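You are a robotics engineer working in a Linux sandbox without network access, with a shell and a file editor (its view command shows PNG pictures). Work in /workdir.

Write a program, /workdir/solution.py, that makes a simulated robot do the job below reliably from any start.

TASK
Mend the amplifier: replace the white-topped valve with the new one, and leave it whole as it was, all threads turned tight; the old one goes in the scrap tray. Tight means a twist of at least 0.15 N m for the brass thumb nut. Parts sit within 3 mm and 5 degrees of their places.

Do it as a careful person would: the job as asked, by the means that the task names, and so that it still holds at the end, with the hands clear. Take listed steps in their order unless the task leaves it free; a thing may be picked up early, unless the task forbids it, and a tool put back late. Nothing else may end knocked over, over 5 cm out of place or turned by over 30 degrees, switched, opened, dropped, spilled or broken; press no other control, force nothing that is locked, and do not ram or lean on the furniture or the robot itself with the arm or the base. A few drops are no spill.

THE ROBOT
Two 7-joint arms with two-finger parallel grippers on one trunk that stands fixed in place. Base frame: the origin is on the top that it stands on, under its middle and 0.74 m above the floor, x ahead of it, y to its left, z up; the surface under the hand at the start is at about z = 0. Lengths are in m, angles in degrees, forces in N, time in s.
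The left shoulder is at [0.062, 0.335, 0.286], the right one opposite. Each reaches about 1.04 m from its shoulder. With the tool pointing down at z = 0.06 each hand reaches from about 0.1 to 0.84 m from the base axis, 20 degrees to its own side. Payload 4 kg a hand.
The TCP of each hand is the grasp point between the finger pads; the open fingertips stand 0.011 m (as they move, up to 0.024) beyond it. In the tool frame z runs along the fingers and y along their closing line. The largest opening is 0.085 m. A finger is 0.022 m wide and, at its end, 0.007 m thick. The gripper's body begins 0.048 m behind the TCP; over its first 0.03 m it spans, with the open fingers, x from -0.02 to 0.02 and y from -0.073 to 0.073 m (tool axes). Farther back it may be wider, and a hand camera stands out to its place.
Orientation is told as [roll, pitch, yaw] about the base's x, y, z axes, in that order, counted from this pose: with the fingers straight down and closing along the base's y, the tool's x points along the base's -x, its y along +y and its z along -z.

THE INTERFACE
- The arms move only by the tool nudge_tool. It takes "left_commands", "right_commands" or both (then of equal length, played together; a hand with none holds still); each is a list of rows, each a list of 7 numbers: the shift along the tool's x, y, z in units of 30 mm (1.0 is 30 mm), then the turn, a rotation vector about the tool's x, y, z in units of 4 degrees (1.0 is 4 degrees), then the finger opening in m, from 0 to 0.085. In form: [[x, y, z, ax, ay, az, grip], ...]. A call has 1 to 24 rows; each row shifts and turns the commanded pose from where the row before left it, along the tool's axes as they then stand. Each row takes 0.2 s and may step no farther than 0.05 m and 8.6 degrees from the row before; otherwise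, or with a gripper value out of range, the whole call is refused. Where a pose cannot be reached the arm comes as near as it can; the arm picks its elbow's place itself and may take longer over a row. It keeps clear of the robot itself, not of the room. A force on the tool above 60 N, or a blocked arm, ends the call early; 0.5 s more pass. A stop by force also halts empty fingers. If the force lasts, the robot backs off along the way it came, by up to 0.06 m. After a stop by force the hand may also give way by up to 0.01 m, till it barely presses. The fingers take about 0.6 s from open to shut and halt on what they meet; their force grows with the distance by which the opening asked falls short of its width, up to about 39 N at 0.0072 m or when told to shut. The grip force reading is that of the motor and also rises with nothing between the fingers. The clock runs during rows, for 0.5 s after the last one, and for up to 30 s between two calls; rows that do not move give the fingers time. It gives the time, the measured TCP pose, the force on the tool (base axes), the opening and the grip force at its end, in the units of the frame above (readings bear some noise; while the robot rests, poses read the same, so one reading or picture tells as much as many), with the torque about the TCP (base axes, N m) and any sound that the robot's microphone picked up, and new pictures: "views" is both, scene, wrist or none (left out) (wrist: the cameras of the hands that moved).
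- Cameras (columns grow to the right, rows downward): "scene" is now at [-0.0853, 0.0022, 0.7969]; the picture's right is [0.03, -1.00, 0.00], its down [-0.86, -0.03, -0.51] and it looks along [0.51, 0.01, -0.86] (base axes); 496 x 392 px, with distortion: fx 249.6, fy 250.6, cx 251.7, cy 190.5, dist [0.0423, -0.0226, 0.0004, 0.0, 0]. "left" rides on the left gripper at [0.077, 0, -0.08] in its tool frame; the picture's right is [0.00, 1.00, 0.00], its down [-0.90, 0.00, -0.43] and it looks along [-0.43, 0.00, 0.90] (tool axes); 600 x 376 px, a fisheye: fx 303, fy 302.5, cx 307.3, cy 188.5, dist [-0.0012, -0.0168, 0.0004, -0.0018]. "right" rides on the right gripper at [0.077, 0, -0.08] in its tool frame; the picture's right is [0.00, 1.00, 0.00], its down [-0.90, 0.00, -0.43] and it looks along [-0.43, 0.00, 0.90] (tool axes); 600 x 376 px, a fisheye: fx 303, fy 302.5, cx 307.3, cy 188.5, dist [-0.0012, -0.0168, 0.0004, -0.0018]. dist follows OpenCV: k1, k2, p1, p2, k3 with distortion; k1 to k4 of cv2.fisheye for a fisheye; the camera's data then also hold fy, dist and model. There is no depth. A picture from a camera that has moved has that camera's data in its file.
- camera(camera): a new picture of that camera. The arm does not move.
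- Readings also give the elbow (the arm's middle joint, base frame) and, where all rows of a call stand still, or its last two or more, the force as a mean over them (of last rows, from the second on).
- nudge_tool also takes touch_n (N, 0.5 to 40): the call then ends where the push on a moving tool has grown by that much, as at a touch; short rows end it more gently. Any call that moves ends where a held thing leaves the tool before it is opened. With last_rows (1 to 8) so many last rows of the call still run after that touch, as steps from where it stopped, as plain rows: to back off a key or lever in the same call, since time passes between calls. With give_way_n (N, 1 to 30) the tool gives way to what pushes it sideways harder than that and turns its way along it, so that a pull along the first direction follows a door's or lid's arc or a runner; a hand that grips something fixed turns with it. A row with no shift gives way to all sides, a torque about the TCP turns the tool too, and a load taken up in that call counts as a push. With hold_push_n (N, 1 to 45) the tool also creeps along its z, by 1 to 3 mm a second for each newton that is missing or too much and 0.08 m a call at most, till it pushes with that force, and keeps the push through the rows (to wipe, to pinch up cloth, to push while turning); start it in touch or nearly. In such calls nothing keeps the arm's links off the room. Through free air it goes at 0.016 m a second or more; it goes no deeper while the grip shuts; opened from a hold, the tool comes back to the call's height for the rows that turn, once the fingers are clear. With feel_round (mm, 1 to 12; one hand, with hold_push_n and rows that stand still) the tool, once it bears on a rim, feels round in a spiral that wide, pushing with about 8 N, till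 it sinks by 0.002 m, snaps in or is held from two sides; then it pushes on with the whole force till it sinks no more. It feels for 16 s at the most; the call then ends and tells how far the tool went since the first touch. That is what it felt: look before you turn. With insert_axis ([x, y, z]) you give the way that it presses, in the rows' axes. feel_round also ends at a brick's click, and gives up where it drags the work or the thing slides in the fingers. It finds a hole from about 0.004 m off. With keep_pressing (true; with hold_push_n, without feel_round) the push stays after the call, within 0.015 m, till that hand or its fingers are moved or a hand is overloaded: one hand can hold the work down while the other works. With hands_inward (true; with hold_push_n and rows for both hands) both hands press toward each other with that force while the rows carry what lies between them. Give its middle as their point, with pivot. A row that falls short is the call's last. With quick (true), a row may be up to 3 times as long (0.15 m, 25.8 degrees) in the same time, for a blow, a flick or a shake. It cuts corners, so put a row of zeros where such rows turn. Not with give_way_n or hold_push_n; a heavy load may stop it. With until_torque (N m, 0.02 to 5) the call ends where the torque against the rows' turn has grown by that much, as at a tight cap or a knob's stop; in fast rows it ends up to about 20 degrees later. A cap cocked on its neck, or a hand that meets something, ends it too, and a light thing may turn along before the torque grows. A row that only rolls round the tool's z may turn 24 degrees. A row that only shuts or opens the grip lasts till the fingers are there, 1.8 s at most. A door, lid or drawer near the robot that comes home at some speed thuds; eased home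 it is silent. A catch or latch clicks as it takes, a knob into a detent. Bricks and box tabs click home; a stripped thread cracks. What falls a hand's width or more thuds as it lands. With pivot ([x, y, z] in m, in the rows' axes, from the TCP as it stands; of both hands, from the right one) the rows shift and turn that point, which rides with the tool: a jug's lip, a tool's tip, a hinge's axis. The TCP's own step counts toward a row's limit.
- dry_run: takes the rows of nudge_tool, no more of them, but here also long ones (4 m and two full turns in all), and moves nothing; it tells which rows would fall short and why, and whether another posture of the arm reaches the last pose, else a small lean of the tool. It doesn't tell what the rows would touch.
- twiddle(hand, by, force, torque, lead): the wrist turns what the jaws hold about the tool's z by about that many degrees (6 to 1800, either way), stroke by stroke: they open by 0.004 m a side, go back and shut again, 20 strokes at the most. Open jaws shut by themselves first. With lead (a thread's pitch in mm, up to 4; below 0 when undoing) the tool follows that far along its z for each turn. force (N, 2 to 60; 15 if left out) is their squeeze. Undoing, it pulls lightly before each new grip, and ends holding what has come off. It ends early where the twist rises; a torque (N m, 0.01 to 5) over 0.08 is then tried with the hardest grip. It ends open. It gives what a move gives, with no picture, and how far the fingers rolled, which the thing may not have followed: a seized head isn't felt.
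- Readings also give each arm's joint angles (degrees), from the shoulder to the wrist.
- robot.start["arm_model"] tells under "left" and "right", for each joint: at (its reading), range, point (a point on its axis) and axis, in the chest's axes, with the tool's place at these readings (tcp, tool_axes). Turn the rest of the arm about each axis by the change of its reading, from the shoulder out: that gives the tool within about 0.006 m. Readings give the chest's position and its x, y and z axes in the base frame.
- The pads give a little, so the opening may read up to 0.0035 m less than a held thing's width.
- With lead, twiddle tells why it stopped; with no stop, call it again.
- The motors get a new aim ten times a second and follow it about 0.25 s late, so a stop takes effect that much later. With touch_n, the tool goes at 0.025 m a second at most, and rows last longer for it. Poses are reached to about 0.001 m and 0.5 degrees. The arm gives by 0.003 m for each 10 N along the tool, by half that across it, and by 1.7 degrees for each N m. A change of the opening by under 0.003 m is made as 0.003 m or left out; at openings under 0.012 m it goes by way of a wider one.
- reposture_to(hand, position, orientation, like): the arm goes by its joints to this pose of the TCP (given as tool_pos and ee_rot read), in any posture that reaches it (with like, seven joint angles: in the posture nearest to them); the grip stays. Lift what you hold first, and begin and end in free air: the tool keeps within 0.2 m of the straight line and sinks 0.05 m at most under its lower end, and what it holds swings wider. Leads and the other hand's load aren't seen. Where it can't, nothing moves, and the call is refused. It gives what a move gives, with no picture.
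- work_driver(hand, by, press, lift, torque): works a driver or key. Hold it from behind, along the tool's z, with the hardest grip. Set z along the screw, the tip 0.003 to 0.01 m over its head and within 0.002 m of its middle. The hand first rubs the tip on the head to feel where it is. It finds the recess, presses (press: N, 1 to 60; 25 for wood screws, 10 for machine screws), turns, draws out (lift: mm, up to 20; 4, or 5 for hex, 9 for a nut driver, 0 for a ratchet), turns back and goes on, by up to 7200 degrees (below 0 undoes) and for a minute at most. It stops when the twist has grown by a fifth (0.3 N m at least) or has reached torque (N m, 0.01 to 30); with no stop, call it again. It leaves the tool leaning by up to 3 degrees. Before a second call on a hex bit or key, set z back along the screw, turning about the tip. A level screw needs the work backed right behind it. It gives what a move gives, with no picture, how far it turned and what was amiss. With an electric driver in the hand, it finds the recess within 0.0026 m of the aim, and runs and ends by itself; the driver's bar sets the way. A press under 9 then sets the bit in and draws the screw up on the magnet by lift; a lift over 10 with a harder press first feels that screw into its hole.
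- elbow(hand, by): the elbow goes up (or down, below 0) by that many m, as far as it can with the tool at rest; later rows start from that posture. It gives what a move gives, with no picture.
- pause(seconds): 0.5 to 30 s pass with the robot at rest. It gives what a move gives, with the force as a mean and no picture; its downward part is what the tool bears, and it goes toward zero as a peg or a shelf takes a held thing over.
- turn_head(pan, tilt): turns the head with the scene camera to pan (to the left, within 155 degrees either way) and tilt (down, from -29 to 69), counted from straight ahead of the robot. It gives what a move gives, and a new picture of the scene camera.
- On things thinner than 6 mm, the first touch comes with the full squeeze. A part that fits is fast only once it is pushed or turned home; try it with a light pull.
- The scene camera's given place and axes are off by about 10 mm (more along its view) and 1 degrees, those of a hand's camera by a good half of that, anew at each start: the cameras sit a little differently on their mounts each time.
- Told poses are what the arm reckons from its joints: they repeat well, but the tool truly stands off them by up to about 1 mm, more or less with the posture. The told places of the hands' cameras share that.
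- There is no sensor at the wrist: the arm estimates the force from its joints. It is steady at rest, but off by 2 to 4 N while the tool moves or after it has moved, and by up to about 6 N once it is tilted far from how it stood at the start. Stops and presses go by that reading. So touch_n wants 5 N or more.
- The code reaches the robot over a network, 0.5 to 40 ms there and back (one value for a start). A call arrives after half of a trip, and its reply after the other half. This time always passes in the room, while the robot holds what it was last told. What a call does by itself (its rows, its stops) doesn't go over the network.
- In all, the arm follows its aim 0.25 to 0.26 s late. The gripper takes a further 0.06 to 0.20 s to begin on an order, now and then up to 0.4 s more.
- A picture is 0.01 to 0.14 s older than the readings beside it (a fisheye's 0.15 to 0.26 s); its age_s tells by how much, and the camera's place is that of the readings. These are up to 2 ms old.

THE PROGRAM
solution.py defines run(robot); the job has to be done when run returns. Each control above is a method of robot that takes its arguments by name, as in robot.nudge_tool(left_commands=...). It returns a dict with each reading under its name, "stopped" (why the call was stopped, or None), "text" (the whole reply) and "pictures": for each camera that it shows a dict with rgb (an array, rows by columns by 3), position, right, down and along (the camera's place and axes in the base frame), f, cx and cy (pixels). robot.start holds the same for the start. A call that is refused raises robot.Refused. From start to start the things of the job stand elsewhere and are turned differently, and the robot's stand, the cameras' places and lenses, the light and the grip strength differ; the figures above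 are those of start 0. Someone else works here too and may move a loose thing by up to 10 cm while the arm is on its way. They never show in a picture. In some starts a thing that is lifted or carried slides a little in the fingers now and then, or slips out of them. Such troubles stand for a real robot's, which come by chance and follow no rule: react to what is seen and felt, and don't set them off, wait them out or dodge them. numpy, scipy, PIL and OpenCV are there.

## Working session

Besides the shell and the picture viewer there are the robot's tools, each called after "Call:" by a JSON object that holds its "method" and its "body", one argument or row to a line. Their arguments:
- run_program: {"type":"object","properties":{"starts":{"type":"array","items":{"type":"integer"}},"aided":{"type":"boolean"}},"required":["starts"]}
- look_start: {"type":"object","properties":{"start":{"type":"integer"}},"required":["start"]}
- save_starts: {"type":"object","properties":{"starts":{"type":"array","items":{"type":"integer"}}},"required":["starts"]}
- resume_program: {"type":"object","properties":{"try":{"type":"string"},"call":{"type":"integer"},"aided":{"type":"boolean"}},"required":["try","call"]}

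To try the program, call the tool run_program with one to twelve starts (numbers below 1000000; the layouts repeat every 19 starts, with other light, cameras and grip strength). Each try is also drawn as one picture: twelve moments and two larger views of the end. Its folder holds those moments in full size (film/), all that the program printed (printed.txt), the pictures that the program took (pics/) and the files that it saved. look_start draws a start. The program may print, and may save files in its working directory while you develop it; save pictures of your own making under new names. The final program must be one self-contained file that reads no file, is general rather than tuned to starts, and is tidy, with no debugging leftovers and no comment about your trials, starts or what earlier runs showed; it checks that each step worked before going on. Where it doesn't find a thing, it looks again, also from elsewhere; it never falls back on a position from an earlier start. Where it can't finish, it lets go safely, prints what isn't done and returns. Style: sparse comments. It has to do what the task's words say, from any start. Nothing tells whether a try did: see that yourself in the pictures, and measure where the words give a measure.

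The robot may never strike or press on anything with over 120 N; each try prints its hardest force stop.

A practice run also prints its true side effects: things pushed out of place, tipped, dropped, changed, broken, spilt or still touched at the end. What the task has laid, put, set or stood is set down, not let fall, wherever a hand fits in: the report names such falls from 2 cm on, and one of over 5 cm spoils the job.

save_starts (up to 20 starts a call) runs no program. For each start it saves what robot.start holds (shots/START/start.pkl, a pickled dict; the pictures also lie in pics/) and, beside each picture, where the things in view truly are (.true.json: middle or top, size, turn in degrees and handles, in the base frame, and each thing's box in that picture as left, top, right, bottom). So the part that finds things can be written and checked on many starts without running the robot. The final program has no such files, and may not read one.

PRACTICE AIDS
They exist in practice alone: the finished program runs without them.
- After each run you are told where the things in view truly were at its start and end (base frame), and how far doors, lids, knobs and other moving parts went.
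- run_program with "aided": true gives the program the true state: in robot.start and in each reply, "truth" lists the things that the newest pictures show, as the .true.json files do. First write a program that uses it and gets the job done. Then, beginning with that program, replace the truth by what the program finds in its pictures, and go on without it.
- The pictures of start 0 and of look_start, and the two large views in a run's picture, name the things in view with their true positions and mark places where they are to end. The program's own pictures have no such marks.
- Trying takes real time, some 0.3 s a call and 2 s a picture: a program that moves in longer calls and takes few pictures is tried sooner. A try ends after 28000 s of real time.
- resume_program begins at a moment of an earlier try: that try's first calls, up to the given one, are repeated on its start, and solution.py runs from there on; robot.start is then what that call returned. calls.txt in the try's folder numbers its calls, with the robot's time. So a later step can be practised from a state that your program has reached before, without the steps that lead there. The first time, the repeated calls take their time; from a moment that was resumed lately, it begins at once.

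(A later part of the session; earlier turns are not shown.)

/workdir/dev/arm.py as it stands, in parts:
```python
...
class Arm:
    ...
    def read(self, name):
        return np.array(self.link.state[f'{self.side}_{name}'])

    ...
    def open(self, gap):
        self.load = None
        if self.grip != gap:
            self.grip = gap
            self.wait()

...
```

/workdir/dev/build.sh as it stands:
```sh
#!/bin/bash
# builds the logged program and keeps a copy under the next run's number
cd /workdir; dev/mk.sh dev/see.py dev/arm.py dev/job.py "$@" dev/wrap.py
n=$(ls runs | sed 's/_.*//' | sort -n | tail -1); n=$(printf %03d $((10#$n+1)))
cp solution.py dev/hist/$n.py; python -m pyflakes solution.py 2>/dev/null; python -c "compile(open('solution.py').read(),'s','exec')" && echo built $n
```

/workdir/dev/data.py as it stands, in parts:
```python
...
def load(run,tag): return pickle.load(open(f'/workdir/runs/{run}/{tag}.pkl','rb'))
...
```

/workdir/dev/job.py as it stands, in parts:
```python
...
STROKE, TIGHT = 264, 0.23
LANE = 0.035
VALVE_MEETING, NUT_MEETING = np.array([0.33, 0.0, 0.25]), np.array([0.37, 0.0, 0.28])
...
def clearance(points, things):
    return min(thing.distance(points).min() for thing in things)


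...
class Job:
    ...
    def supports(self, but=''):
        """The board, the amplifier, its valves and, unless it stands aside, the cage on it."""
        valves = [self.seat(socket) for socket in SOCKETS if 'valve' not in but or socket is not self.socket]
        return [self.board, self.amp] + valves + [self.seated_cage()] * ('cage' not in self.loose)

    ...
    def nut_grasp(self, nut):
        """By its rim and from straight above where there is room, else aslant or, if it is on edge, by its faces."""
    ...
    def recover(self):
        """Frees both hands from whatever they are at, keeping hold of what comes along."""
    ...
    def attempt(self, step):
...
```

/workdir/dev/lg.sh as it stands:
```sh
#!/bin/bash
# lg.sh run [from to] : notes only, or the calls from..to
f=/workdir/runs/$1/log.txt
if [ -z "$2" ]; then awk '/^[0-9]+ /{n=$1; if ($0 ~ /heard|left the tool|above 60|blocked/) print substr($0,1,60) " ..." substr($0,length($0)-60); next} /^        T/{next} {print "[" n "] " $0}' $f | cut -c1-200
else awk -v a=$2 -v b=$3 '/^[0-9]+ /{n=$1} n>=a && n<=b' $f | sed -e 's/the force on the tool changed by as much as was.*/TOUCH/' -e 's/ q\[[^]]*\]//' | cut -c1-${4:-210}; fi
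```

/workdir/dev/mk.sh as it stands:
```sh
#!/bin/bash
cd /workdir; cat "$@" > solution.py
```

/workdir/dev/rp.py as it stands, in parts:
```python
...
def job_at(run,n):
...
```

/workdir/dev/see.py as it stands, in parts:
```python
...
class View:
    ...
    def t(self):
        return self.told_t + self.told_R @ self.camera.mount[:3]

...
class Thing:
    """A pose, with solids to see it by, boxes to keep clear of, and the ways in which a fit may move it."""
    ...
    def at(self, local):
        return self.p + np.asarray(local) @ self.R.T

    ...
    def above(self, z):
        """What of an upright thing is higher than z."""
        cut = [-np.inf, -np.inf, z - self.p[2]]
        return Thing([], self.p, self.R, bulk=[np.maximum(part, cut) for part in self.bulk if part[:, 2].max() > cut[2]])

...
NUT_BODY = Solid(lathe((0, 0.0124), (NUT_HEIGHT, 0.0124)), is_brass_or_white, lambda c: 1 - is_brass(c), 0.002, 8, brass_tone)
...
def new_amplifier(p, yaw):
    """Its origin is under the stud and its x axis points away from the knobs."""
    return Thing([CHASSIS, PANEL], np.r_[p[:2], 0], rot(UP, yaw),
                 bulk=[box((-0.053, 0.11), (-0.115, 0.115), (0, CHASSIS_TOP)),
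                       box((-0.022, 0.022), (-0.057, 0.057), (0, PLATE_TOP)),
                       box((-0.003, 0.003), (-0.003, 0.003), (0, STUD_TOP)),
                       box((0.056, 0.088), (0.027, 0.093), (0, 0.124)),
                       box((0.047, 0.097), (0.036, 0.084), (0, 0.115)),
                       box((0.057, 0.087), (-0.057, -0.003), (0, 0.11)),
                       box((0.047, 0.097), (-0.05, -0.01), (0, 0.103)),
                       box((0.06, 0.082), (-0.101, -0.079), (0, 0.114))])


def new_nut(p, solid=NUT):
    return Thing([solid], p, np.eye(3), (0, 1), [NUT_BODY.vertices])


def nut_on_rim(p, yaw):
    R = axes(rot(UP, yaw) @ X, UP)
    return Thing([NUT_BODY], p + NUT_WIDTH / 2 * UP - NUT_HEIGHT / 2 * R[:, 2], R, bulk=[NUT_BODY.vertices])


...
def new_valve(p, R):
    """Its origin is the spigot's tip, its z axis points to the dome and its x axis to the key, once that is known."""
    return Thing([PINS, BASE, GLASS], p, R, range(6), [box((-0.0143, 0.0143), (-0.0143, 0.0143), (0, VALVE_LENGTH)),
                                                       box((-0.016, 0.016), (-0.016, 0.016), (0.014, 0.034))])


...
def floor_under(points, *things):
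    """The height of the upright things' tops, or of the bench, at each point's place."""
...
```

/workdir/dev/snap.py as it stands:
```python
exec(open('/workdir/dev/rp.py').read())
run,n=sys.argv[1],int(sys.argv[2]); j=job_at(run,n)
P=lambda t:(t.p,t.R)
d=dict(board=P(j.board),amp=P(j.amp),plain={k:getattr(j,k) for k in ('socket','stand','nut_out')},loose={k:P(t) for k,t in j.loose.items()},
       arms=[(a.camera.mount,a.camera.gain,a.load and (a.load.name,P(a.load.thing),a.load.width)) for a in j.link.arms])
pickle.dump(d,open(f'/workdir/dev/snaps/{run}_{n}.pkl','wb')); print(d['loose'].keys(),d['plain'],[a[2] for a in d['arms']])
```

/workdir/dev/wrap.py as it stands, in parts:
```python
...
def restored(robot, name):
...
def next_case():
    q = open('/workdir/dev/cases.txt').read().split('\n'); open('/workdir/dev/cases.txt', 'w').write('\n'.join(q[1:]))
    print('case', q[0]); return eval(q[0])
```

```bash
cd /workdir && dev/lg.sh 092_start127 0 62 230
```

```text
        T black valve cage [379,91,49] -90.0 0
        T good [271,-76,97] -90.0 0
        T valve [304,-88,80] 179.0 92
        T brass thumb nut [363,-287,16] -6.0 0
        T white-topped valve [234,96,28] 16.0 93
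        T valve amplifier [299,-110,84] -90.0 0
        T blue parts board [295,-110,13] -90.0 0
        T scrap tray [235,95,21] -90.0 0
1 452.7 search.look_round.cross.travel R4  [330.0,0.1,209.5] [0.2,0.4,5.9] F[-0.7,-2.0,-1.3] g60.4 
2 453.7 search.look_round.look.picture R {'seconds': 0.5} [330.0,-0.3,209.7] [0.3,0.3,5.9] F[-0.7,-1.8,-1.2] g60.4 
3  search.look_round.look.picture R 
4 456.7 search.look_round.cross.travel R12  [329.5,-0.4,209.2] [-0.3,0.0,-84.1] F[0.0,-1.3,-1.3] g60.4 
5 457.7 search.look_round.look.picture R {'seconds': 0.5} [329.4,-0.4,209.9] [-0.3,0.0,-83.9] F[0.0,-1.2,-1.2] g60.4 
6  search.look_round.look.picture R 
7 460.7 search.look_round.cross.travel R12  [329.6,-0.5,209.9] [-0.4,-0.3,-173.8] F[0.0,-0.3,-1.9] g60.4 
8 461.7 search.look_round.look.picture R {'seconds': 0.5} [329.8,-0.6,210.0] [-0.3,-0.2,-173.6] F[0.0,-0.4,-2.0] g60.4 
9  search.look_round.look.picture R 
10 464.7 search.look_round.cross.travel R12  [329.6,0.3,209.8] [0.0,-0.2,96.0] F[-1.1,-0.4,-2.0] g60.4 
11 465.8 search.look_round.look.picture R {'seconds': 0.5} [329.8,0.3,209.9] [0.0,-0.2,96.1] F[-1.1,-0.4,-2.1] g60.4 
12  search.look_round.look.picture R 
valve spots [0.06, 0.03, 0.04, 0.13]
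best None []
on chassis 0.85246783 [0.0385 0.0185 0.081 ] -90
best [ 0.3018 -0.0887  0.0807 90.4183] [0.25]
top level new valve 40.43641058603922
13 467.9 look_round.cross.rise.move R2  [329.4,-0.4,250.0] [0.0,-0.3,96.1] F[-1.1,0.0,-2.2] g60.4 
14 471.4 search.look_round.cross.swing R {'like': '[45,8,0,109,-0,63,-135]'} [296.0,-89.5,250.2] [0.1,0.2,90.4] F[0.4,-0.5,-1.4] g60.4 
15 472.3 search.look_round.cross.travel R2  [301.5,-88.5,209.7] [0.1,-0.2,90.3] F[0.1,-0.6,-0.8] g60.4 
16 473.3 search.look_round.look.picture R {'seconds': 0.5} [301.5,-88.5,209.7] [0.0,-0.3,90.4] F[0.2,-0.6,-0.9] g60.4 
17  search.look_round.look.picture R 
18 476.3 search.look_round.cross.travel R12  [301.7,-88.5,209.4] [-0.1,-0.1,-179.9] F[-0.2,-1.1,-0.8] g60.4 
19 477.3 search.look_round.look.picture R {'seconds': 0.5} [301.7,-88.5,209.4] [-0.1,-0.1,-179.8] F[-0.2,-1.0,-0.8] g60.4 
20  search.look_round.look.picture R 
21 480.3 search.look_round.cross.travel R12  [301.8,-88.7,209.7] [0.0,0.2,-89.6] F[-0.5,-0.5,-1.3] g60.4 
22 481.4 search.look_round.look.picture R {'seconds': 0.5} [301.8,-88.7,209.6] [-0.1,0.2,-89.7] F[-0.9,-0.3,-1.5] g60.4 
23  search.look_round.look.picture R 
24 484.4 search.look_round.cross.travel R12  [302.0,-88.4,209.2] [0.4,0.0,0.3] F[-0.1,0.6,-0.7] g60.4 
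25 485.4 search.look_round.look.picture R {'seconds': 0.5} [301.9,-88.3,209.2] [0.3,0.0,0.2] F[0.0,0.6,-0.9] g60.4 
26  search.look_round.look.picture R 
valve spots [0.09, 0.18, 0.03, 0.03]
best None []
on chassis 0.87722474 [0.0365 0.0265 0.081 ] -90
best [ 0.3017 -0.0883  0.0807 89.5228] [0.21]
top level new valve 49.05483754475912
found new valve [ 0.3017 -0.0883  0.0807] 89.52279440036463 89.52279440036463 [0.33   0.     0.2915 0.    ]
27 495.3 sweep.reach_for.open.wait R1  [301.7,-88.5,209.5] [0.3,0.0,0.2] F[0.0,0.4,-0.6] g0.0 
28 500.6 sweep.reach_for.cross.travel R24  [305.5,-30.3,209.9] [-0.3,0.0,179.9] F[0.2,-1.0,-0.9] g0.0 
29 501.4 sweep.reach_for.cross.travel R1  [305.1,-30.2,176.2] [-0.2,0.0,-179.9] F[-0.3,-0.1,-1.0] g0.0 
30 502.1 reach_for.cross.travel.arrive R1  [306.9,-29.1,177.1] [-0.3,0.1,-179.9] F[-0.6,0.0,-0.8] g0.0 
31 502.9 reach_for.cross.travel.arrive R1  [306.7,-30.6,176.7] [0.2,0.1,-179.9] F[0.4,0.1,-0.8] g0.0 
32 505.3 loose_grasp.sweep.reach_for.feel R14 {'touch_n': 7} [306.2,-30.9,138.9] [0.2,0.0,-179.9] F[-0.6,-0.9,0.3] g0.0 stopped in row 10 (right hand): TOUCH
33 506.3 loose_grasp.sweep.reach_for.feel R7 {'touch_n': 7} [306.1,-30.9,138.9] [0.2,0.0,-179.9] F[-0.7,-1.0,-0.1] g0.0 stopped in row 2 (right hand): TOUCH
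TROUBLE the fingers met something beside the new valve
34 507.7 experiment.recover R4  [305.9,-31.2,189.1] [0.1,0.1,-179.9] F[-0.5,-1.5,-2.5] g0.0 
35 508.8 experiment.recover.open.wait R1  [305.9,-31.2,188.9] [0.1,0.1,-179.9] F[-0.5,-1.5,-2.2] g44.4 
36 509.5 look_round.cross.rise.move R1  [306.0,-30.9,209.8] [0.1,0.1,-179.9] F[-0.6,-1.2,-2.7] g44.4 
37 512.5 search.look_round.cross.travel R12  [301.1,-88.2,209.7] [-0.3,-0.1,89.9] F[1.2,-0.6,-2.0] g44.4 
38 513.5 search.look_round.look.picture R {'seconds': 0.5} [301.2,-88.1,209.7] [-0.2,-0.1,90.1] F[1.1,-0.5,-2.0] g44.4 
39  search.look_round.look.picture R 
40 516.5 search.look_round.cross.travel R12  [301.4,-88.3,209.5] [0.0,-0.1,-179.6] F[0.5,-0.3,-0.3] g44.4 
41 517.5 search.look_round.look.picture R {'seconds': 0.5} [301.4,-88.4,209.5] [0.0,-0.1,-179.8] F[0.5,-0.3,-0.4] g44.4 
42  search.look_round.look.picture R 
43 520.5 search.look_round.cross.travel R12  [301.5,-88.5,210.0] [-0.1,-0.1,-89.5] F[0.5,0.2,-0.6] g44.4 
44 521.5 search.look_round.look.picture R {'seconds': 0.5} [301.8,-88.4,209.9] [-0.1,-0.1,-89.7] F[0.4,0.1,-0.6] g44.4 
45  search.look_round.look.picture R 
46 524.5 search.look_round.cross.travel R12  [301.9,-88.1,210.0] [-0.1,-0.1,0.2] F[1.0,-0.4,-1.9] g44.4 
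47 525.6 search.look_round.look.picture R {'seconds': 0.5} [301.9,-88.2,210.1] [-0.1,-0.1,0.1] F[0.9,-0.1,-1.9] g44.4 
48  search.look_round.look.picture R 
valve spots [0.02, 0.16, 0.08, 0.12]
best None []
on chassis 0.880129 [0.0365 0.0265 0.081 ] -90
best [ 0.3035 -0.088   0.0807 94.4689] [0.25]
top level new valve 54.578563054402665
found new valve [ 0.3035 -0.088   0.0807] 94.46886988659037 94.46886988659037 [ 0.3017 -0.0883  0.0807 89.5228]
49 535.8 sweep.reach_for.open.wait R1  [301.9,-88.2,210.0] [-0.1,-0.1,0.1] F[1.0,-0.3,-2.0] g0.0 
50 541.1 sweep.reach_for.cross.travel R24  [305.9,-29.3,210.0] [0.1,0.1,179.7] F[0.0,-1.2,-1.2] g0.0 
51 541.9 sweep.reach_for.cross.travel R1  [305.6,-29.3,175.9] [0.2,0.0,179.8] F[0.6,-1.3,-0.8] g0.0 
52 544.3 loose_grasp.sweep.reach_for.feel R14 {'touch_n': 7} [306.4,-28.9,138.6] [0.1,0.1,179.8] F[0.4,-1.1,0.3] g0.0 stopped in row 10 (right hand): TOUCH
53 545.3 loose_grasp.sweep.reach_for.feel R7 {'touch_n': 7} [306.3,-28.9,138.4] [0.1,0.1,179.8] F[0.5,-1.0,-1.0] g0.0 stopped in row 2 (right hand): TOUCH
TROUBLE the fingers met something beside the new valve
54 546.7 experiment.recover R4  [306.2,-29.1,189.3] [0.0,0.1,179.8] F[-0.6,-1.1,-1.4] g0.0 
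55 547.8 experiment.recover.open.wait R1  [306.3,-28.8,188.8] [0.0,0.1,179.8] F[-0.8,-1.3,-1.1] g44.4 
56 548.5 look_round.cross.rise.move R1  [306.3,-29.0,210.3] [0.0,0.2,179.8] F[-0.2,-0.2,-3.1] g44.4 
57 551.5 search.look_round.cross.travel R12  [303.6,-88.3,210.1] [0.0,-0.2,90.3] F[-0.4,1.2,-1.8] g44.4 
58 552.5 search.look_round.look.picture R {'seconds': 0.5} [303.6,-88.3,210.0] [0.0,-0.2,90.5] F[-0.5,1.0,-1.4] g44.4 
59  search.look_round.look.picture R 
60 555.5 search.look_round.cross.travel R12  [303.1,-88.3,210.5] [-0.1,-0.2,-179.5] F[-0.3,-0.1,-0.6] g44.4 
61 556.5 search.look_round.look.picture R {'seconds': 0.5} [303.1,-88.3,210.6] [-0.1,-0.1,-179.7] F[-0.2,0.0,-0.8] g44.4 
62  search.look_round.look.picture R 
```

View /workdir/runs/092_start127/film.png

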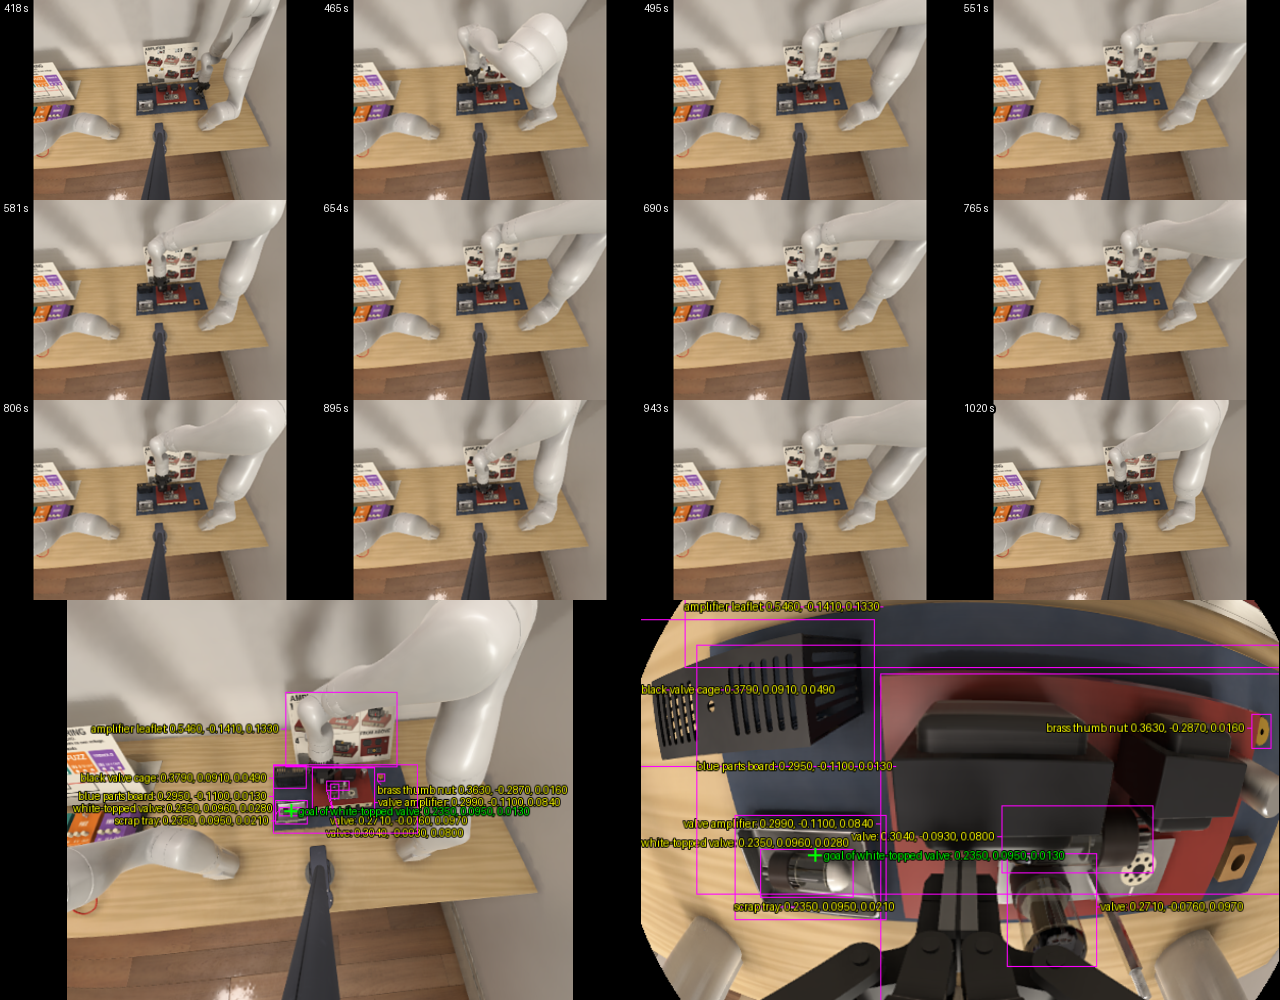

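```bash
cd /workdir && dev/lg.sh 092_start127 60 400 200 | grep -E "TOUCH|TROUBLE|T valve|sweep.*feel|found" | cut -c1-200; python - <<'EOF'
import pickle,numpy as np
d=pickle.load(open('/workdir/dev/snaps/075_start127_224.pkl','rb')); print(d['amp'])
EOF
```

```text
found new valve [ 0.3018 -0.0885  0.0807] 89.37281252708266 89.37281252708266 [ 0.3035 -0.088   0.0807 94.4689]
72 584.4 loose_grasp.sweep.reach_for.feel R14 {'touch_n': 7} [305.8,-30.5,106.7] [-0.1,-0.1,-179.7] F[-0.9,0.1,-0.5] g0.0 
73 586.7 take_lying_valve.loose_grasp.sweep.feel R24 {'touch_n': 7} [306.0,-47.1,108.5] [-0.2,0.0,-179.7] F[-0.4,-0.2,0.8] g0.0 stopped in row 9 (right hand): TOUCH
        T valve [304,-93,80] 178.0 93
74 587.9 take_lying_valve.loose_grasp.sweep.feel R24 {'touch_n': 7} [306.1,-48.0,108.7] [-0.2,0.0,-179.7] F[-0.4,0.4,1.4] g0.0 stopped in row 4 (right hand): TOUCH
        T valve [304,-93,80] 179.0 93
        T valve [303,-92,80] 177.0 93
found new valve [ 0.302  -0.0915  0.0807] 92.4203274933511 92.4203274933511 [ 0.3018 -0.0885  0.0807 89.3728]
97 631.0 loose_grasp.sweep.reach_for.feel R14 {'touch_n': 7} [304.9,-33.8,106.2] [0.1,-0.2,-179.5] F[0.6,-1.1,0.2] g0.0 
98 633.2 take_lying_valve.loose_grasp.sweep.feel R24 {'touch_n': 7} [305.8,-47.3,108.3] [-0.1,0.1,-179.4] F[0.8,-0.8,1.4] g0.0 stopped in row 8 (right hand): TOUCH
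        T valve [304,-93,81] 177.0 93
99 634.4 take_lying_valve.loose_grasp.sweep.feel R24 {'touch_n': 7} [305.9,-48.1,108.7] [0.0,0.2,-179.7] F[0.2,-0.6,1.2] g0.0 stopped in row 3 (right hand): TOUCH
        T valve [304,-93,80] 178.0 93
        T valve [303,-93,80] 177.0 93
found new valve [ 0.3021 -0.0924  0.0807] 93.36098702408307 93.36098702408307 [ 0.302  -0.0915  0.0807 92.4203]
120 674.4 loose_grasp.sweep.reach_for.feel R14 {'touch_n': 7} [306.0,-33.7,138.8] [0.1,0.1,179.7] F[-0.8,-1.9,1.5] g0.0 stopped in row 9 (right hand): TOUCH
121 675.4 loose_grasp.sweep.reach_for.feel R7 {'touch_n': 7} [306.0,-33.7,138.8] [0.1,0.2,179.7] F[-0.7,-1.4,0.7] g0.0 stopped in row 2 (right hand): TOUCH
TROUBLE the fingers met something beside the new valve
found new valve [ 0.3022 -0.092   0.0807] 93.30876934907027 93.30876934907027 [ 0.3021 -0.0924  0.0807 93.361 ]
140 714.2 loose_grasp.sweep.reach_for.feel R14 {'touch_n': 7} [305.9,-32.8,106.6] [-0.1,-0.1,-179.7] F[-0.2,-0.5,-0.6] g0.0 
141 716.2 take_lying_valve.loose_grasp.sweep.feel R24 {'touch_n': 7} [305.8,-46.2,107.7] [-0.4,0.0,-179.7] F[-2.1,-1.2,0.6] g0.0 stopped in row 7 (right hand): TOUCH
        T valve [304,-93,80] 178.0 93
142 717.3 take_lying_valve.loose_grasp.sweep.feel R24 {'touch_n': 7} [305.8,-45.9,107.6] [0.1,0.0,-179.7] F[-1.3,-1.0,0.8] g0.0 stopped in row 3 (right hand): TOUCH
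        T valve [304,-93,81] 177.0 93
        T valve [304,-92,80] 178.0 93
        T valve [303,-92,80] 178.0 93
found new valve [ 0.3018 -0.0916  0.0807] 91.5584382776185 91.5584382776185 [ 0.3022 -0.092   0.0807 93.3088]
163 757.8 loose_grasp.sweep.reach_for.feel R14 {'touch_n': 7} [306.3,-33.8,138.8] [0.3,0.2,-179.9] F[0.3,-0.1,-0.3] g0.0 stopped in row 10 (right hand): TOUCH
164 758.8 loose_grasp.sweep.reach_for.feel R7 {'touch_n': 7} [306.4,-33.5,138.8] [0.2,0.3,-179.9] F[-0.2,0.3,-0.3] g0.0 stopped in row 2 (right hand): TOUCH
TROUBLE the fingers met something beside the new valve
found new valve [ 0.301  -0.0917  0.0807] 88.5948189669207 88.5948189669207 [ 0.3018 -0.0916  0.0807 91.5584]
184 799.0 loose_grasp.sweep.reach_for.feel R14 {'touch_n': 7} [306.0,-32.7,106.1] [0.3,0.0,179.7] F[0.1,-0.2,-1.0] g0.0 
185 801.0 take_lying_valve.loose_grasp.sweep.feel R24 {'touch_n': 7} [306.0,-45.1,106.9] [0.2,0.0,179.7] F[0.3,-0.2,-0.7] g0.0 stopped in row 7 (right hand): TOUCH
        T valve [304,-93,80] 178.0 93
186 802.3 take_lying_valve.loose_grasp.sweep.feel R24 {'touch_n': 7} [306.0,-47.0,108.3] [-0.2,0.2,179.9] F[0.2,0.1,2.1] g0.0 stopped in row 4 (right hand): TOUCH
        T valve [304,-93,81] 176.0 94
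187 803.5 take_lying_valve.loose_grasp.sweep.feel R24 {'touch_n': 7} [306.1,-47.6,108.6] [0.1,-0.1,179.9] F[0.1,1.1,2.3] g0.0 stopped in row 3 (right hand): TOUCH
        T valve [304,-93,80] 178.0 93
        T valve [303,-93,80] 176.0 93
found new valve [ 0.3008 -0.0922  0.0807] 85.57609343511871 85.57609343511871 [ 0.301  -0.0917  0.0807 88.5948]
208 844.2 loose_grasp.sweep.reach_for.feel R14 {'touch_n': 7} [305.7,-33.3,106.1] [0.0,0.0,180.0] F[0.2,-0.7,-0.7] g0.0 
209 846.3 take_lying_valve.loose_grasp.sweep.feel R24 {'touch_n': 7} [306.0,-47.1,108.4] [-0.5,0.1,-179.9] F[0.0,0.7,-0.1] g0.0 stopped in row 8 (right hand): TOUCH
        T valve [304,-92,81] 173.0 95
210 847.6 take_lying_valve.loose_grasp.sweep.feel R24 {'touch_n': 7} [306.2,-47.8,108.8] [-0.2,0.1,-179.7] F[-0.4,0.0,1.4] g0.0 stopped in row 4 (right hand): TOUCH
        T valve [304,-93,81] 175.0 95
        T valve [303,-93,80] 176.0 93
found new valve [ 0.302  -0.0922  0.0807] 92.17146096278265 92.17146096278265 [ 0.3008 -0.0922  0.0807 85.5761]
232 889.8 loose_grasp.sweep.reach_for.feel R14 {'touch_n': 7} [306.2,-33.3,138.0] [-0.3,0.1,-179.9] F[0.1,0.7,-0.3] g0.0 stopped in row 9 (right hand): TOUCH
233 891.8 loose_grasp.sweep.reach_for.feel R7 {'touch_n': 7} [306.0,-33.7,107.0] [-0.3,0.1,-179.9] F[0.0,0.6,-0.2] g0.0 
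234 893.8 take_lying_valve.loose_grasp.sweep.feel R24 {'touch_n': 7} [306.3,-47.1,108.3] [-0.3,0.1,-180.0] F[0.0,-1.1,-0.2] g0.0 stopped in row 8 (right hand): TOUCH
        T valve [303,-93,80] 177.0 93
235 895.0 take_lying_valve.loose_grasp.sweep.feel R24 {'touch_n': 7} [306.3,-46.9,108.3] [-0.3,0.1,-179.9] F[-0.3,-1.0,0.5] g0.0 stopped in row 3 (right hand): TOUCH
        T valve [304,-93,80] 178.0 93
        T valve [304,-93,80] 179.0 92
found new valve [ 0.3017 -0.0923  0.0807] 90.09149872183872 90.09149872183872 [ 0.302  -0.0922  0.0807 92.1715]
256 935.0 loose_grasp.sweep.reach_for.feel R14 {'touch_n': 7} [306.2,-34.0,138.8] [0.0,0.1,-179.8] F[0.5,-0.3,-1.3] g0.0 stopped in row 10 (right hand): TOUCH
257 936.0 loose_grasp.sweep.reach_for.feel R7 {'touch_n': 7} [306.3,-33.9,138.7] [0.0,0.1,-179.8] F[0.1,-0.7,-0.4] g0.0 stopped in row 2 (right hand): TOUCH
TROUBLE the fingers met something beside the new valve
found new valve [ 0.3017 -0.0922  0.0807] 89.6201470713637 89.6201470713637 [ 0.3017 -0.0923  0.0807 90.0915]
276 974.9 loose_grasp.sweep.reach_for.feel R14 {'touch_n': 7} [305.4,-34.5,106.6] [-0.2,0.0,179.8] F[0.6,-0.4,-0.6] g0.0 
277 976.8 take_lying_valve.loose_grasp.sweep.feel R24 {'touch_n': 7} [305.6,-45.6,107.5] [-0.3,0.2,180.0] F[0.4,-0.7,-2.1] g0.0 stopped in row 7 (right hand): TOUCH
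        T valve [303,-93,80] 178.0 93
278 978.1 take_lying_valve.loose_grasp.sweep.feel R24 {'touch_n': 7} [306.0,-47.1,108.5] [-0.3,0.3,-179.9] F[0.4,-1.0,-0.9] g0.0 stopped in row 4 (right hand): TOUCH
        T valve [304,-92,81] 177.0 93
279 979.3 take_lying_valve.loose_grasp.sweep.feel R24 {'touch_n': 7} [305.9,-48.2,109.0] [-0.7,0.1,179.9] F[1.1,-0.6,0.6] g0.0 stopped in row 4 (right hand): TOUCH
        T valve [304,-93,81] 177.0 93
        T valve [304,-93,80] 177.0 93
found new valve [ 0.3016 -0.0925  0.0807] 90.19641895486278 90.19641895486278 [ 0.3017 -0.0922  0.0807 89.6201]
300 1018.9 loose_grasp.sweep.reach_for.feel R14 {'touch_n': 7} [306.6,-34.0,138.7] [0.0,0.3,-179.8] F[0.2,-0.4,1.7] g0.0 stopped in row 10 (right hand): TOUCH
301 1019.9 loose_grasp.sweep.reach_for.feel R7 {'touch_n': 7} [306.4,-34.2,138.7] [0.0,0.2,-179.8] F[0.3,-0.9,1.1] g0.0 stopped in row 2 (right hand): TOUCH
TROUBLE the fingers met something beside the new valve
(array([ 0.2710938, -0.1104064,  0.       ]), array([[ 0.99999927, -0.00120903,  0.        ],
       [ 0.00120903,  0.99999927,  0.        ],
       [ 0.        ,  0.        ,  1.        ]]))
```

```bash
cd /workdir && for r in runs/026_* runs/052_* runs/075_* runs/091_*; do grep -H -B3 -A8 "TROUBLE the .* valve slipped" $r/log.txt | grep -E "TROUBLE|T valve|T white" | grep -v amplifier | cut -c1-140; done; cat dev/stats.py; for b in 026 052 075 091; do cat runs/${b}_*/printed.txt | grep -v Done | sort | uniq -c | sort -rn | head -20; echo; done
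```

```text
runs/091_start139/log.txt-        T valve [321,189,260] -105.0 178
runs/091_start139/log.txt-        T valve [284,-317,43] -147.0 175
runs/091_start139/log.txt:TROUBLE the new valve slipped out of the right hand
runs/091_start139/log.txt-        T valve [233,-314,15] -74.0 93
import sys,re,glob,numpy as np,collections
D=collections.defaultdict(list)
num=lambda l:[float(x) for x in re.findall(r'-?\d+\.?\d*(?:e-?\d+)?',l.replace('float32','').replace('float64',''))]
for pat in sys.argv[1:]:
  for f in sorted(glob.glob(f'/workdir/runs/{pat}*/log.txt')):
    L=open(f).read().split('\n'); ctx=''; best=None; run=f.split('/')[-2]
    for l in L:
        if re.match(r'\d+ ',l): ctx=l; continue
        v=num(l); add=lambda k,x:D[k].append((x,run+':'+ctx.split(' ')[0]))
        if l.startswith('best ['): best=v[4]
        elif l.startswith('found '): add('share '+re.match(r'found ([a-z ]+)',l)[1],best)
        elif l.startswith('amp ['): add('share amp',best)
        elif l.startswith('valve ['): add('share valve close',best)
        elif l.startswith('close ['):
            k='tray' if 'scrap' in ctx else 'cage' if 'cage' in ctx else 'nut'
            add('close shift '+k,np.hypot(v[0],v[1])*1000); add('close share '+k,v[-1])
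        elif l.startswith('cage gaps'): add('gaps on' if v[0]<0.35 else 'gaps off',v[0])
        elif l.startswith('cage ['): add('cage share',v[7]); add('cage slotted',v[8])
        elif l.startswith('lid ['): add('lid share',v[-1]); add('lid off',np.linalg.norm(v[:3])*1000)
        elif l.startswith('nut ['): add('nut on' if v[-1]>0.4 else 'nut off',v[-1])
        elif l.startswith('domes'): add('dome ratio',v[1]/v[0]); add('dome white',v[1])
        elif l.startswith('red behind'): add('behind stands' if v[0]<0.3 else 'behind empty',v[0])
        elif l.startswith('top level'): add(re.match(r'[a-z ]+',l)[0],v[0])
        elif l.startswith('dark in'): add('dark in tray',v[0])
        elif l.startswith('amp still'): add('amp still',v[0])
        elif l.startswith('nut out'): add('nut out',v[0])
        elif l.startswith('lying place'): add('lying place',v[0])
        elif l.startswith('ridge'): add('ridge seated' if 'key_error' in ctx else 'ridge held',v[0])
        elif l.startswith('held'): add('held support',num(l.split('] ')[2])[-2] if 0 else num(l)[-5])
        elif l.startswith('calibrate'): add('cal board',v[0]); add('cal chassis',v[1]); add('cal nut',v[3])
for k in sorted(D):
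    x=sorted(D[k]); print(f'{k:22s} n={len(x):3d} min {x[0][0]:.2f} ({x[0][1]}) 10% {x[len(x)//10][0]:.2f} med {x[len(x)//2][0]:.2f} max {x[-1][0]:.2f} ({x[-1][1]})')
      3 remove_nut: the nut was not found
      2 refit_nut: the nut slipped out of the left hand
      2 refit_cage: the fingers met something beside the cage
      1 remove_nut: the nut slipped out of the left hand
      1 refit_nut: the nut is not where it was
      1 refit_nut: the nut did not come tight
      1 refit_cage: the cage slipped out of the left hand
      1 finish: the amplifier is not whole
      1 Not done: remove nut, remove cage, scrap old valve, fit new valve, square new valve, refit cage, refit nut, finish

      6 remove_cage: the cage was not found
      5 remove_cage: the fingers met something beside the cage
      5 remove_cage: the cage slipped out of the left hand
      2 scrap_old_valve: the tray is not where it was
      2 remove_nut: the nut slipped out of the left hand
      2 refit_cage: the fingers met something beside the cage
      2 Not done: remove cage, scrap old valve, fit new valve, square new valve, refit cage, refit nut, withdraw
      1 refit_nut: the nut slipped out of the right hand
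      1 refit_nut: the nut slipped out of the left hand
      1 refit_nut: the nut is not where it was
      1 fit_new_valve: the pins do not go into the socket
      1 fit_new_valve: reposture_to was refused: it found no way there; nothing moved

      2 refit_cage: the cage slipped out of the left hand
      1 remove_nut: the nut slipped out of the left hand
      1 remove_cage: the cage slipped out of the left hand
      1 refit_cage: the fingers met something beside the cage
      1 fit_new_valve: the new valve is not where it was

      6 fit_new_valve: the left hand shut to 0.0000 m instead of 0.0287 m
      3 refit_cage: the fingers met something beside the cage
      2 remove_nut: the nut slipped out of the left hand
      1 remove_nut: the nut is not where it was
      1 remove_nut: no way was found to take the nut
      1 let_go: the new valve slipped out of the right hand
      1 let_go: no room was found on the board
      1 fit_new_valve: the pins do not go into the socket
      1 ^^^^^^^^^^^^^^^^^^^^^^^^^^^^^^^^^^^^^^^^^^
      1 TypeError: bad operand type for unary -: 'NoneType'
      1 Not done: fit new valve, square new valve, refit cage, refit nut, withdraw
      1   File "solution.py", line 1785, in attempt
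      1   File "solution.py", line 1508, in refit_cage
      1     ~~~~^^
      1     step()
      1     for socket in (self.socket, -self.socket):
      1                                 ^^^^^^^^^^^^
      1 
```

```bash
cd /workdir && cat runs/091_start142/printed.txt | head -5; dev/lg.sh 091_start142 | cut -c1-170 | sed -n 1,60p; grep "T brass" runs/091_start142/log.txt | tail -3; grep "T black" runs/091_start142/log.txt | head -1
```

```text
remove_nut: the nut slipped out of the left hand
remove_nut: no way was found to take the nut
^^^^^^^^^^^^^^^^^^^^^^^^^^^^^^^^^^^^^^^^^^
  File "solution.py", line 1785, in attempt
    step()
[26] best [ 0.2485 -0.0129  0.0325 -0.0613] [0.36 0.36 0.36]
[26] calibrate [562, 385, 11, 178] [ 0.2197 -0.0129  0.    ] -0.05716278898878508 [ 0.2199 -0.0128  0.145 ] [-0.0032 -0.0032 -0.0136 -0.0197  0.0042 -0.004 ]
[50] best [ 0.2496 -0.0111  0.0325 -0.1843] [0.39 0.39 0.16]
[50] calibrate [564, 422, 19, 110] [ 0.221 -0.011  0.   ] -0.16599089029248149 [ 0.2208 -0.0107  0.145 ] [-0.0047 -0.0027 -0.0024 -0.0084 -0.0026 -0.0048]
[50] best [0.1845 0.1942 0.0165 0.1098] [0.65 0.65 0.64 0.64 0.64 0.64 0.63 0.48 0.48]
[50] valve spots [0.06, 0.05, 0.03, 0.15]
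[50] best None []
[50] valve spots [0.38, 0.12, 0.07, 0.9]
[50] best [ 0.2578 -0.349   0.0157 76.2348] [0.38]
[50] top level new valve 28.692516962687176
[59] best [ 0.2497 -0.0109  0.0325 -0.0741] [0.32 0.32 0.32 0.32 0.32 0.32]
[59] amp [ 0.2212 -0.0109  0.    ] -0.08178921326844826 [0.38 0.28]
[59] nut [ 0.2211 -0.0109  0.1459] 0.6538461538461539 0.8717948717948718
106 223.3 set_down.touch_down.cross.travel L18  [258.1,-107. ...ing left the tool; the commanded pose is now the measured one
[106] TROUBLE the nut slipped out of the left hand
[117] best [ 0.2496 -0.0113  0.0325 -0.0695] [0.36 0.36 0.36 0.36 0.36 0.36]
[117] amp [ 0.2211 -0.0113  0.    ] -0.07419066143836266 [0.33 0.4 ]
[117] nut [ 0.2211 -0.0113  0.1498] 0.0 0.0
[123] best [ 0.2559 -0.0976  0.0776  0.    ] [0.97]
[123] found nut [ 0.2559 -0.0976  0.0776] 0.0 102.29178765649131 [   0.2582   -0.1072    0.1879 -162.8001]
[133] best [ 0.2499 -0.0112  0.0325 -0.08  ] [0.37 0.37 0.37 0.37 0.37 0.37]
[133] amp [ 0.2214 -0.0112  0.    ] -0.07942620677179914 [0.34 0.4 ]
[133] lid [-0.0002  0.0003  0.0013] -0.14556237459472557 0.8781725888324873
[140] release left [0.3276 0.1878 0.09  ] [ 0.      0.0035 -1.    ] [ 0. -0.  1.]
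[160] cage [0.3259 0.1888 0.0499] [0.004  0.0052 1.    ] -0.19662221731206103 0.7075757575757575 3.2735642113265837 8.742953926249708
[160] upright [0.326  0.1889 0.009 ] 0.706060606060606
[160] best [ 0.326   0.1889  0.049  -0.2238] [0.71]
[160] found cage [0.326  0.1889 0.049 ] -0.2238000808909306 0.0 [ 0.3263  0.1884  0.049  -0.1454]
[169] best [ 0.2495 -0.0112  0.0325 -0.088 ] [0.4 0.4 0.4 0.4 0.4 0.4]
[169] amp [ 0.221  -0.0111  0.    ] -0.07383682290765908 [0.49 0.33]
[169] nut [ 0.221  -0.0111  0.1498] 0.0 0.0
[175] best [ 0.2557 -0.0978  0.0776  0.    ] [0.97]
[175] found nut [ 0.2557 -0.0978  0.0776] 0.0 103.464817663404 [ 0.2559 -0.0976  0.0776  0.    ]
[175] TROUBLE no way was found to take the nut
[185] best [ 0.2498 -0.0113  0.0325 -0.0657] [0.39 0.39 0.38 0.38 0.38 0.38]
[185] amp [ 0.2213 -0.0112  0.    ] -0.07123620159061997 [0.48 0.3 ]
[185] nut [ 0.2213 -0.0112  0.1498] 0.0 0.0
[191] best [ 0.2561 -0.0977  0.0776  0.    ] [0.98]
[191] found nut [ 0.2561 -0.0977  0.0776] 0.0 103.28224249278733 [ 0.2557 -0.0978  0.0776  0.    ]
[199] close [-0.0024 -0.0009  0.    ] 0.0 0.5
[221] cage [0.326  0.1887 0.0499] [-0.0006  0.0044  1.    ] 179.79522303189378 0.7227272727272728 3.183424260119379 8.848236228866742
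[221] upright [0.326  0.1888 0.009 ] 0.7181818181818181
[221] best [  0.326    0.1888   0.049  179.7955] [0.72]
[221] found cage [0.326  0.1888 0.049 ] 179.79546223595034 0.0 [ 0.326   0.1889  0.049  -0.2238]
[227] best [ 0.2497 -0.0112  0.0325 -0.0721] [0.4 0.4 0.4 0.4 0.4 0.4]
[227] amp [ 0.2212 -0.0112  0.    ] -0.07830412129873228 [0.34 0.47]
[227] Traceback (most recent call last):
[227]   File "solution.py", line 1880, in run
[227]     try: globals().get('experiment', _run)(rec)
[227]          ~~~~~~~~~~~~~~~~~~~~~~~~~~~~~~~~~^^^^^
[227]   File "solution.py", line 1815, in run
[227]     while steps and job.attempt(steps[0]):
[227]                     ~~~~~~~~~~~^^^^^^^^^^
[227]   File "solution.py", line 1785, in attempt
[227]     step()
[227]     ~~~~^^
[227]   File "solution.py", line 1362, in remove_nut
[227]     self.take_nut()
[227]     ~~~~~~~~~~~~~^^
[227]   File "solution.py", line 1330, in take_nut
        T brass thumb nut [295,-203,27] -67.0 90
        T brass thumb nut [295,-202,22] -67.0 90
        T brass thumb nut [294,-200,22] -67.0 90
        T black valve cage [221,-10,105] -90.0 0
```

```bash
cd /workdir && sed -i 's/^LANE = 0.035/LANE = 0.033/' dev/job.py && sed -i 's/box((0.047, 0.097)/box((0.046, 0.098)/' dev/see.py && cat > dev/t56.py <<'EOF'
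exec(open('/workdir/dev/rp.py').read())
import time
j=job_at('091_start142',175)
print(j.loose.keys())
nut=j.loose['nut']
for cage in (True,False):
    if not cage: del j.loose['cage']
    rows=[]
    t0=time.time()
    for y in np.arange(-0.1,0.101,0.02):
        row=''
        for x in (-0.03,0.0,0.035,0.05,0.072,0.1):
            row+=' '
            for kind in ('flat',0,45,90,135):
                p=j.amp.at([x,y,0]); p[2]=floor_under(p[None],Thing([],j.amp.p,j.amp.R,bulk=j.amp.bulk[:2]))[0]
                n=new_nut(p) if kind=='flat' else nut_on_rim(p,kind)
                if clearance(n.at(NUT_BODY.vertices),[t.above(p[2]+0.005) for t in j.supports()[1:] if t.above(p[2]+0.005).bulk])<0: row+='.'; continue
                g=j.nut_grasp(n)
                row+='X' if g is None else 'f' if g[3]<0.02 else 'o'
        print(f'{y:6.2f}',row,flush=True)
    print(time.time()-t0)
EOF
timeout 570 python dev/t56.py
```

```text
dict_keys(['tray', 'new valve', 'nut', 'cage'])
 -0.10  ooooo ofooo oooff .oo.. ..... ooffo
 -0.08  oooof ofooo oofff .X..X ..... ooXfX
 -0.06  oooof ...o. ooXfX ..... ..... ...XX
 -0.04  ooXfX ..... .o... ..... ..... .....
 -0.02  ooXfX ..... .o... ..... ..... .....
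  0.00  ooXfX XXXXX XXXXX ..... ..... ..XX.
  0.02  ooXfX ..... XXXfX ..XXX ...X. XXXXX
  0.04  ooXfX ..... .o... ..... ..... .....
  0.06  oofoo ...X. .X... ..... ..... .....
  0.08  oofoo offoo .X... ..... ..... .....
  0.10  ooooo ofooo oofoo ..foo ...o. ofoof
423.2024805545807
 -0.10  ooooo ofooo oooff .oo.. ..... ooffo
 -0.08  ofoof offof XXfXX .X..X ..... ooXfX
 -0.06  ..... ..... .X..X ..... ..... ...XX
 -0.04  ..... ..... .X... ..... ..... .....
 -0.02  ..... ..... .X... ..... ..... .....
```

```bash
cd /workdir && grep -n "LANE" dev/job.py && grep -n "0.046, 0.098" dev/see.py; python dev/snap.py 091_start142 105; python dev/snap.py 091_start139 221; dev/lg.sh 091_start139 205 235 200
```

```text
11:LANE = 0.033
265:        start = np.array([LANE, thing.at(thing.bulk[0])[:, 1].max() + 0.016, thing.middle[2] + 0.026])
268:        require(abs(thing.middle[0] - LANE) < 0.025 and push > 0.012, f'no way was found to take the {name}')
448:                       box((0.046, 0.098), (0.036, 0.084), (0, 0.115)),
450:                       box((0.046, 0.098), (-0.05, -0.01), (0, 0.103)),
dict_keys(['tray', 'new valve']) {'socket': None, 'stand': None, 'nut_out': 6.0} [('nut', (array([0.0001, 0.    , 0.0266]), array([[-0.9548,  0.2974, -0.0017],
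       [ 0.2974,  0.9548,  0.    ],
       [ 0.0017, -0.0005, -1.    ]])), 0.0252), None]
dict_keys(['tray', 'nut', 'cage']) {'socket': array([-0.   , -0.034, -0.   ]), 'stand': array([0.3267, 0.1906, 0.009 ]), 'nut_out': 6.0} [None, ('new valve', (array([0.024 , 0.    , 0.0073]), array([[-0.2078, -0.0004, -0.9782],
       [ 0.0017, -1.    , -0.    ],
       [-0.9782, -0.0017,  0.2078]])), 0.032)]
205 384.2 look_round.cross.rise.move R4  [182.5,210.9,209.7] [0.0,0.1,-90.0] F[2.1,1.9,0.4] g40.0 
206 387.0 search.look_round.cross.travel R11  [295.8,-203.2,209.3] [0.2,0.2,-60.6] F[1.0,1.9,0.8] g40.0 
207 388.0 search.look_round.look.picture R {'seconds': 0.5} [295.8,-202.7,209.2] [0.0,-0.1,-60.6] F[0.8,2.1,0.9] g40.0 
208  search.look_round.look.picture R 
209 393.3 search.look_round.cross.travel R24  [295.7,-202.3,209.4] [0.2,0.0,119.3] F[1.1,0.8,-0.1] g40.0 
210 394.3 search.look_round.look.picture R {'seconds': 0.5} [295.7,-202.3,209.3] [0.2,0.0,119.5] F[1.1,0.8,-0.2] g40.0 
211  search.look_round.look.picture R 
valve spots [0.87, 0.94]
best [   0.2803   -0.2159    0.0247 -138.8793] [0.52]
top level new valve 55.117719650268555
found new valve [ 0.2803 -0.2159  0.0247] -138.8792764735923 -138.8792764735923 [   0.2781   -0.212     0.0247 -137.8717]
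212 395.8 take_valve.take_lying_valve.open.wait R1  [295.7,-202.3,209.3] [0.2,0.0,119.5] F[1.2,0.8,-0.2] g43.9 
213 399.3 take_valve.take_lying_valve.cross.travel R14  [304.3,-195.4,209.8] [0.1,-9.7,-138.7] F[3.0,2.0,0.4] g43.9 
214 400.4 take_valve.take_lying_valve.cross.travel R3  [304.2,-195.4,106.3] [0.1,-9.8,-138.8] F[3.2,-0.2,0.7] g43.9 
215 401.4 take_valve.take_lying_valve.look.picture R {'seconds': 0.5} [303.9,-195.7,106.3] [0.1,-9.7,-138.8] F[3.2,0.1,1.0] g43.9 
216  take_valve.take_lying_valve.look.picture R 
valve spots [0.97]
best [   0.2793   -0.2164    0.0247 -139.2928] [0.53]
top level new valve 82.960812886556
valve [ 0.2793 -0.2164  0.0247] -139.2928045563572
217 402.4 fit_new_valve.take_valve.take_lying_valve.move R1  [299.6,-199.3,76.9] [0.1,-9.7,-139.3] F[0.6,1.5,1.0] g43.9 
218 404.9 fit_new_valve.take_valve.take_lying_valve.feel R10 {'touch_n': 7} [294.1,-204.5,37.5] [0.1,-9.7,-139.3] F[-0.5,2.9,1.6] g43.9 
219 406.5 take_lying_valve.take.shut.wait R1  [294.2,-204.5,37.6] [0.1,-9.7,-139.3] F[-0.5,3.0,1.5] g32.0 
        T valve [282,-217,25] -57.0 94
220 407.8 take_valve.take_lying_valve.back_off.move R4  [299.4,-199.5,77.1] [0.1,-9.6,-139.3] F[3.2,3.0,0.1] g32.0 
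        T valve [287,-212,64] -57.0 94
221 409.7 present.cross.rise.move R7  [299.2,-199.9,240.0] [0.1,-9.7,-139.4] F[0.5,1.9,-0.8] g31.2 
        T valve [294,-205,199] -128.0 167
222 414.1 fit_new_valve.present.cross.travel R19  [329.9,-13.0,251.2] [0.9,-82.0,89.0] F[1.5,1.0,0.2] g31.2 
        T valve [331,29,246] 157.0 95
223 417.8 fit_new_valve.present.cross.swing L {'like': '[50,-3,0,108,0,75,-74]'} [239.6,112.8,315.1] [0.1,-0.1,-156.3] F[1.8,2.0,1.5] g56.0 
        T valve [331,29,246] 158.0 95
224 423.1 fit_new_valve.present.cross.travel L24  [326.6,35.2,336.1] [-17.2,7.6,21.7] F[-0.4,3.5,-0.8] g56.0 
225 423.8 fit_new_valve.present.cross.travel L1  [330.9,32.6,337.0] [-18.9,5.0,14.6] F[-1.4,2.7,-0.3] g56.0 
226 424.5 fit_new_valve.present.pass_up.travel L1  [330.3,32.0,337.4] [-19.4,5.0,14.7] F[0.3,2.6,-0.3] g56.0 
227 425.2 present.pass_up.travel.arrive L1  [330.0,31.2,336.8] [-19.4,5.0,14.2] F[0.5,2.2,-0.2] g56.0 
228 427.9 fit_new_valve.present.pass_up.feel L11 {'touch_n': 7} [330.2,14.2,289.5] [-19.3,5.0,14.2] F[0.1,2.3,2.3] g56.0 
        T valve [331,28,246] 157.0 95
229 429.1 pass_up.take.shut.wait L1  [330.1,13.8,289.4] [-19.3,4.9,14.2] F[0.2,1.6,0.1] g0.0 
        T valve [331,29,247] 158.0 95
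TROUBLE the left hand shut to 0.0000 m instead of 0.0287 m
230 430.4 recover L4  [330.0,30.9,336.3] [-19.3,5.0,14.2] F[-0.1,1.1,-1.9] g0.0 
231 431.5 recover.open.wait L1  [330.1,31.0,336.3] [-19.3,5.0,14.2] F[-0.2,1.1,-1.9] g44.5 
232 434.2 recover.feel R11 {'touch_n': 12} [330.7,-41.9,255.5] [0.1,-82.2,89.9] F[1.6,1.1,3.0] g31.2 
        T valve [331,0,250] 158.0 95
233 435.1 fit_new_valve.present.cross.travel R1  [329.4,-11.5,251.8] [0.3,-82.2,89.7] F[1.7,0.6,0.9] g31.2 
        T valve [330,30,247] 158.0 95
234 436.0 fit_new_valve.present.open.wait L1  [330.2,30.9,336.2] [-19.3,5.0,14.2] F[-0.2,1.1,-1.9] g56.4 
        T valve [331,30,247] 158.0 95
235 436.7 fit_new_valve.present.cross.travel L1  [330.2,30.9,336.2] [-19.3,5.0,14.2] F[-0.2,1.1,-1.9] g56.4 
```

```bash
cd /workdir && cat > dev/e23.py <<'EOF'

def experiment(robot):
    snap, steps, lost = next_case()
    job = restored(robot, snap)
    for arm in job.link.arms:
        if arm.gap < 0.003: arm.grip = 0.0
    if lost: job.loose[lost] = new_valve(VALVE_MEETING, np.eye(3))
    for arm in job.link.arms:
        if lost: arm.load = None; arm.grip = round(arm.gap, 3)
    job.recover()
    print([job.attempt(getattr(job, step)) for step in steps.split()])
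EOF
printf "%s\n" "('091_start139_221','fit_new_valve',None)" "('091_start142_105','remove_nut remove_cage',None)" "('075_start127_224','fit_new_valve','new valve')" "('075_start127_224','fit_new_valve','new valve')" "('075_start127_224','fit_new_valve','new valve')" "('075_start124_164','scrap_old_valve','old valve')" "('075_start124_164','scrap_old_valve','old valve')" "('075_start124_164','scrap_old_valve','old valve')" > dev/cases.txt; dev/build.sh dev/e23.py
```

```text
built 093
```

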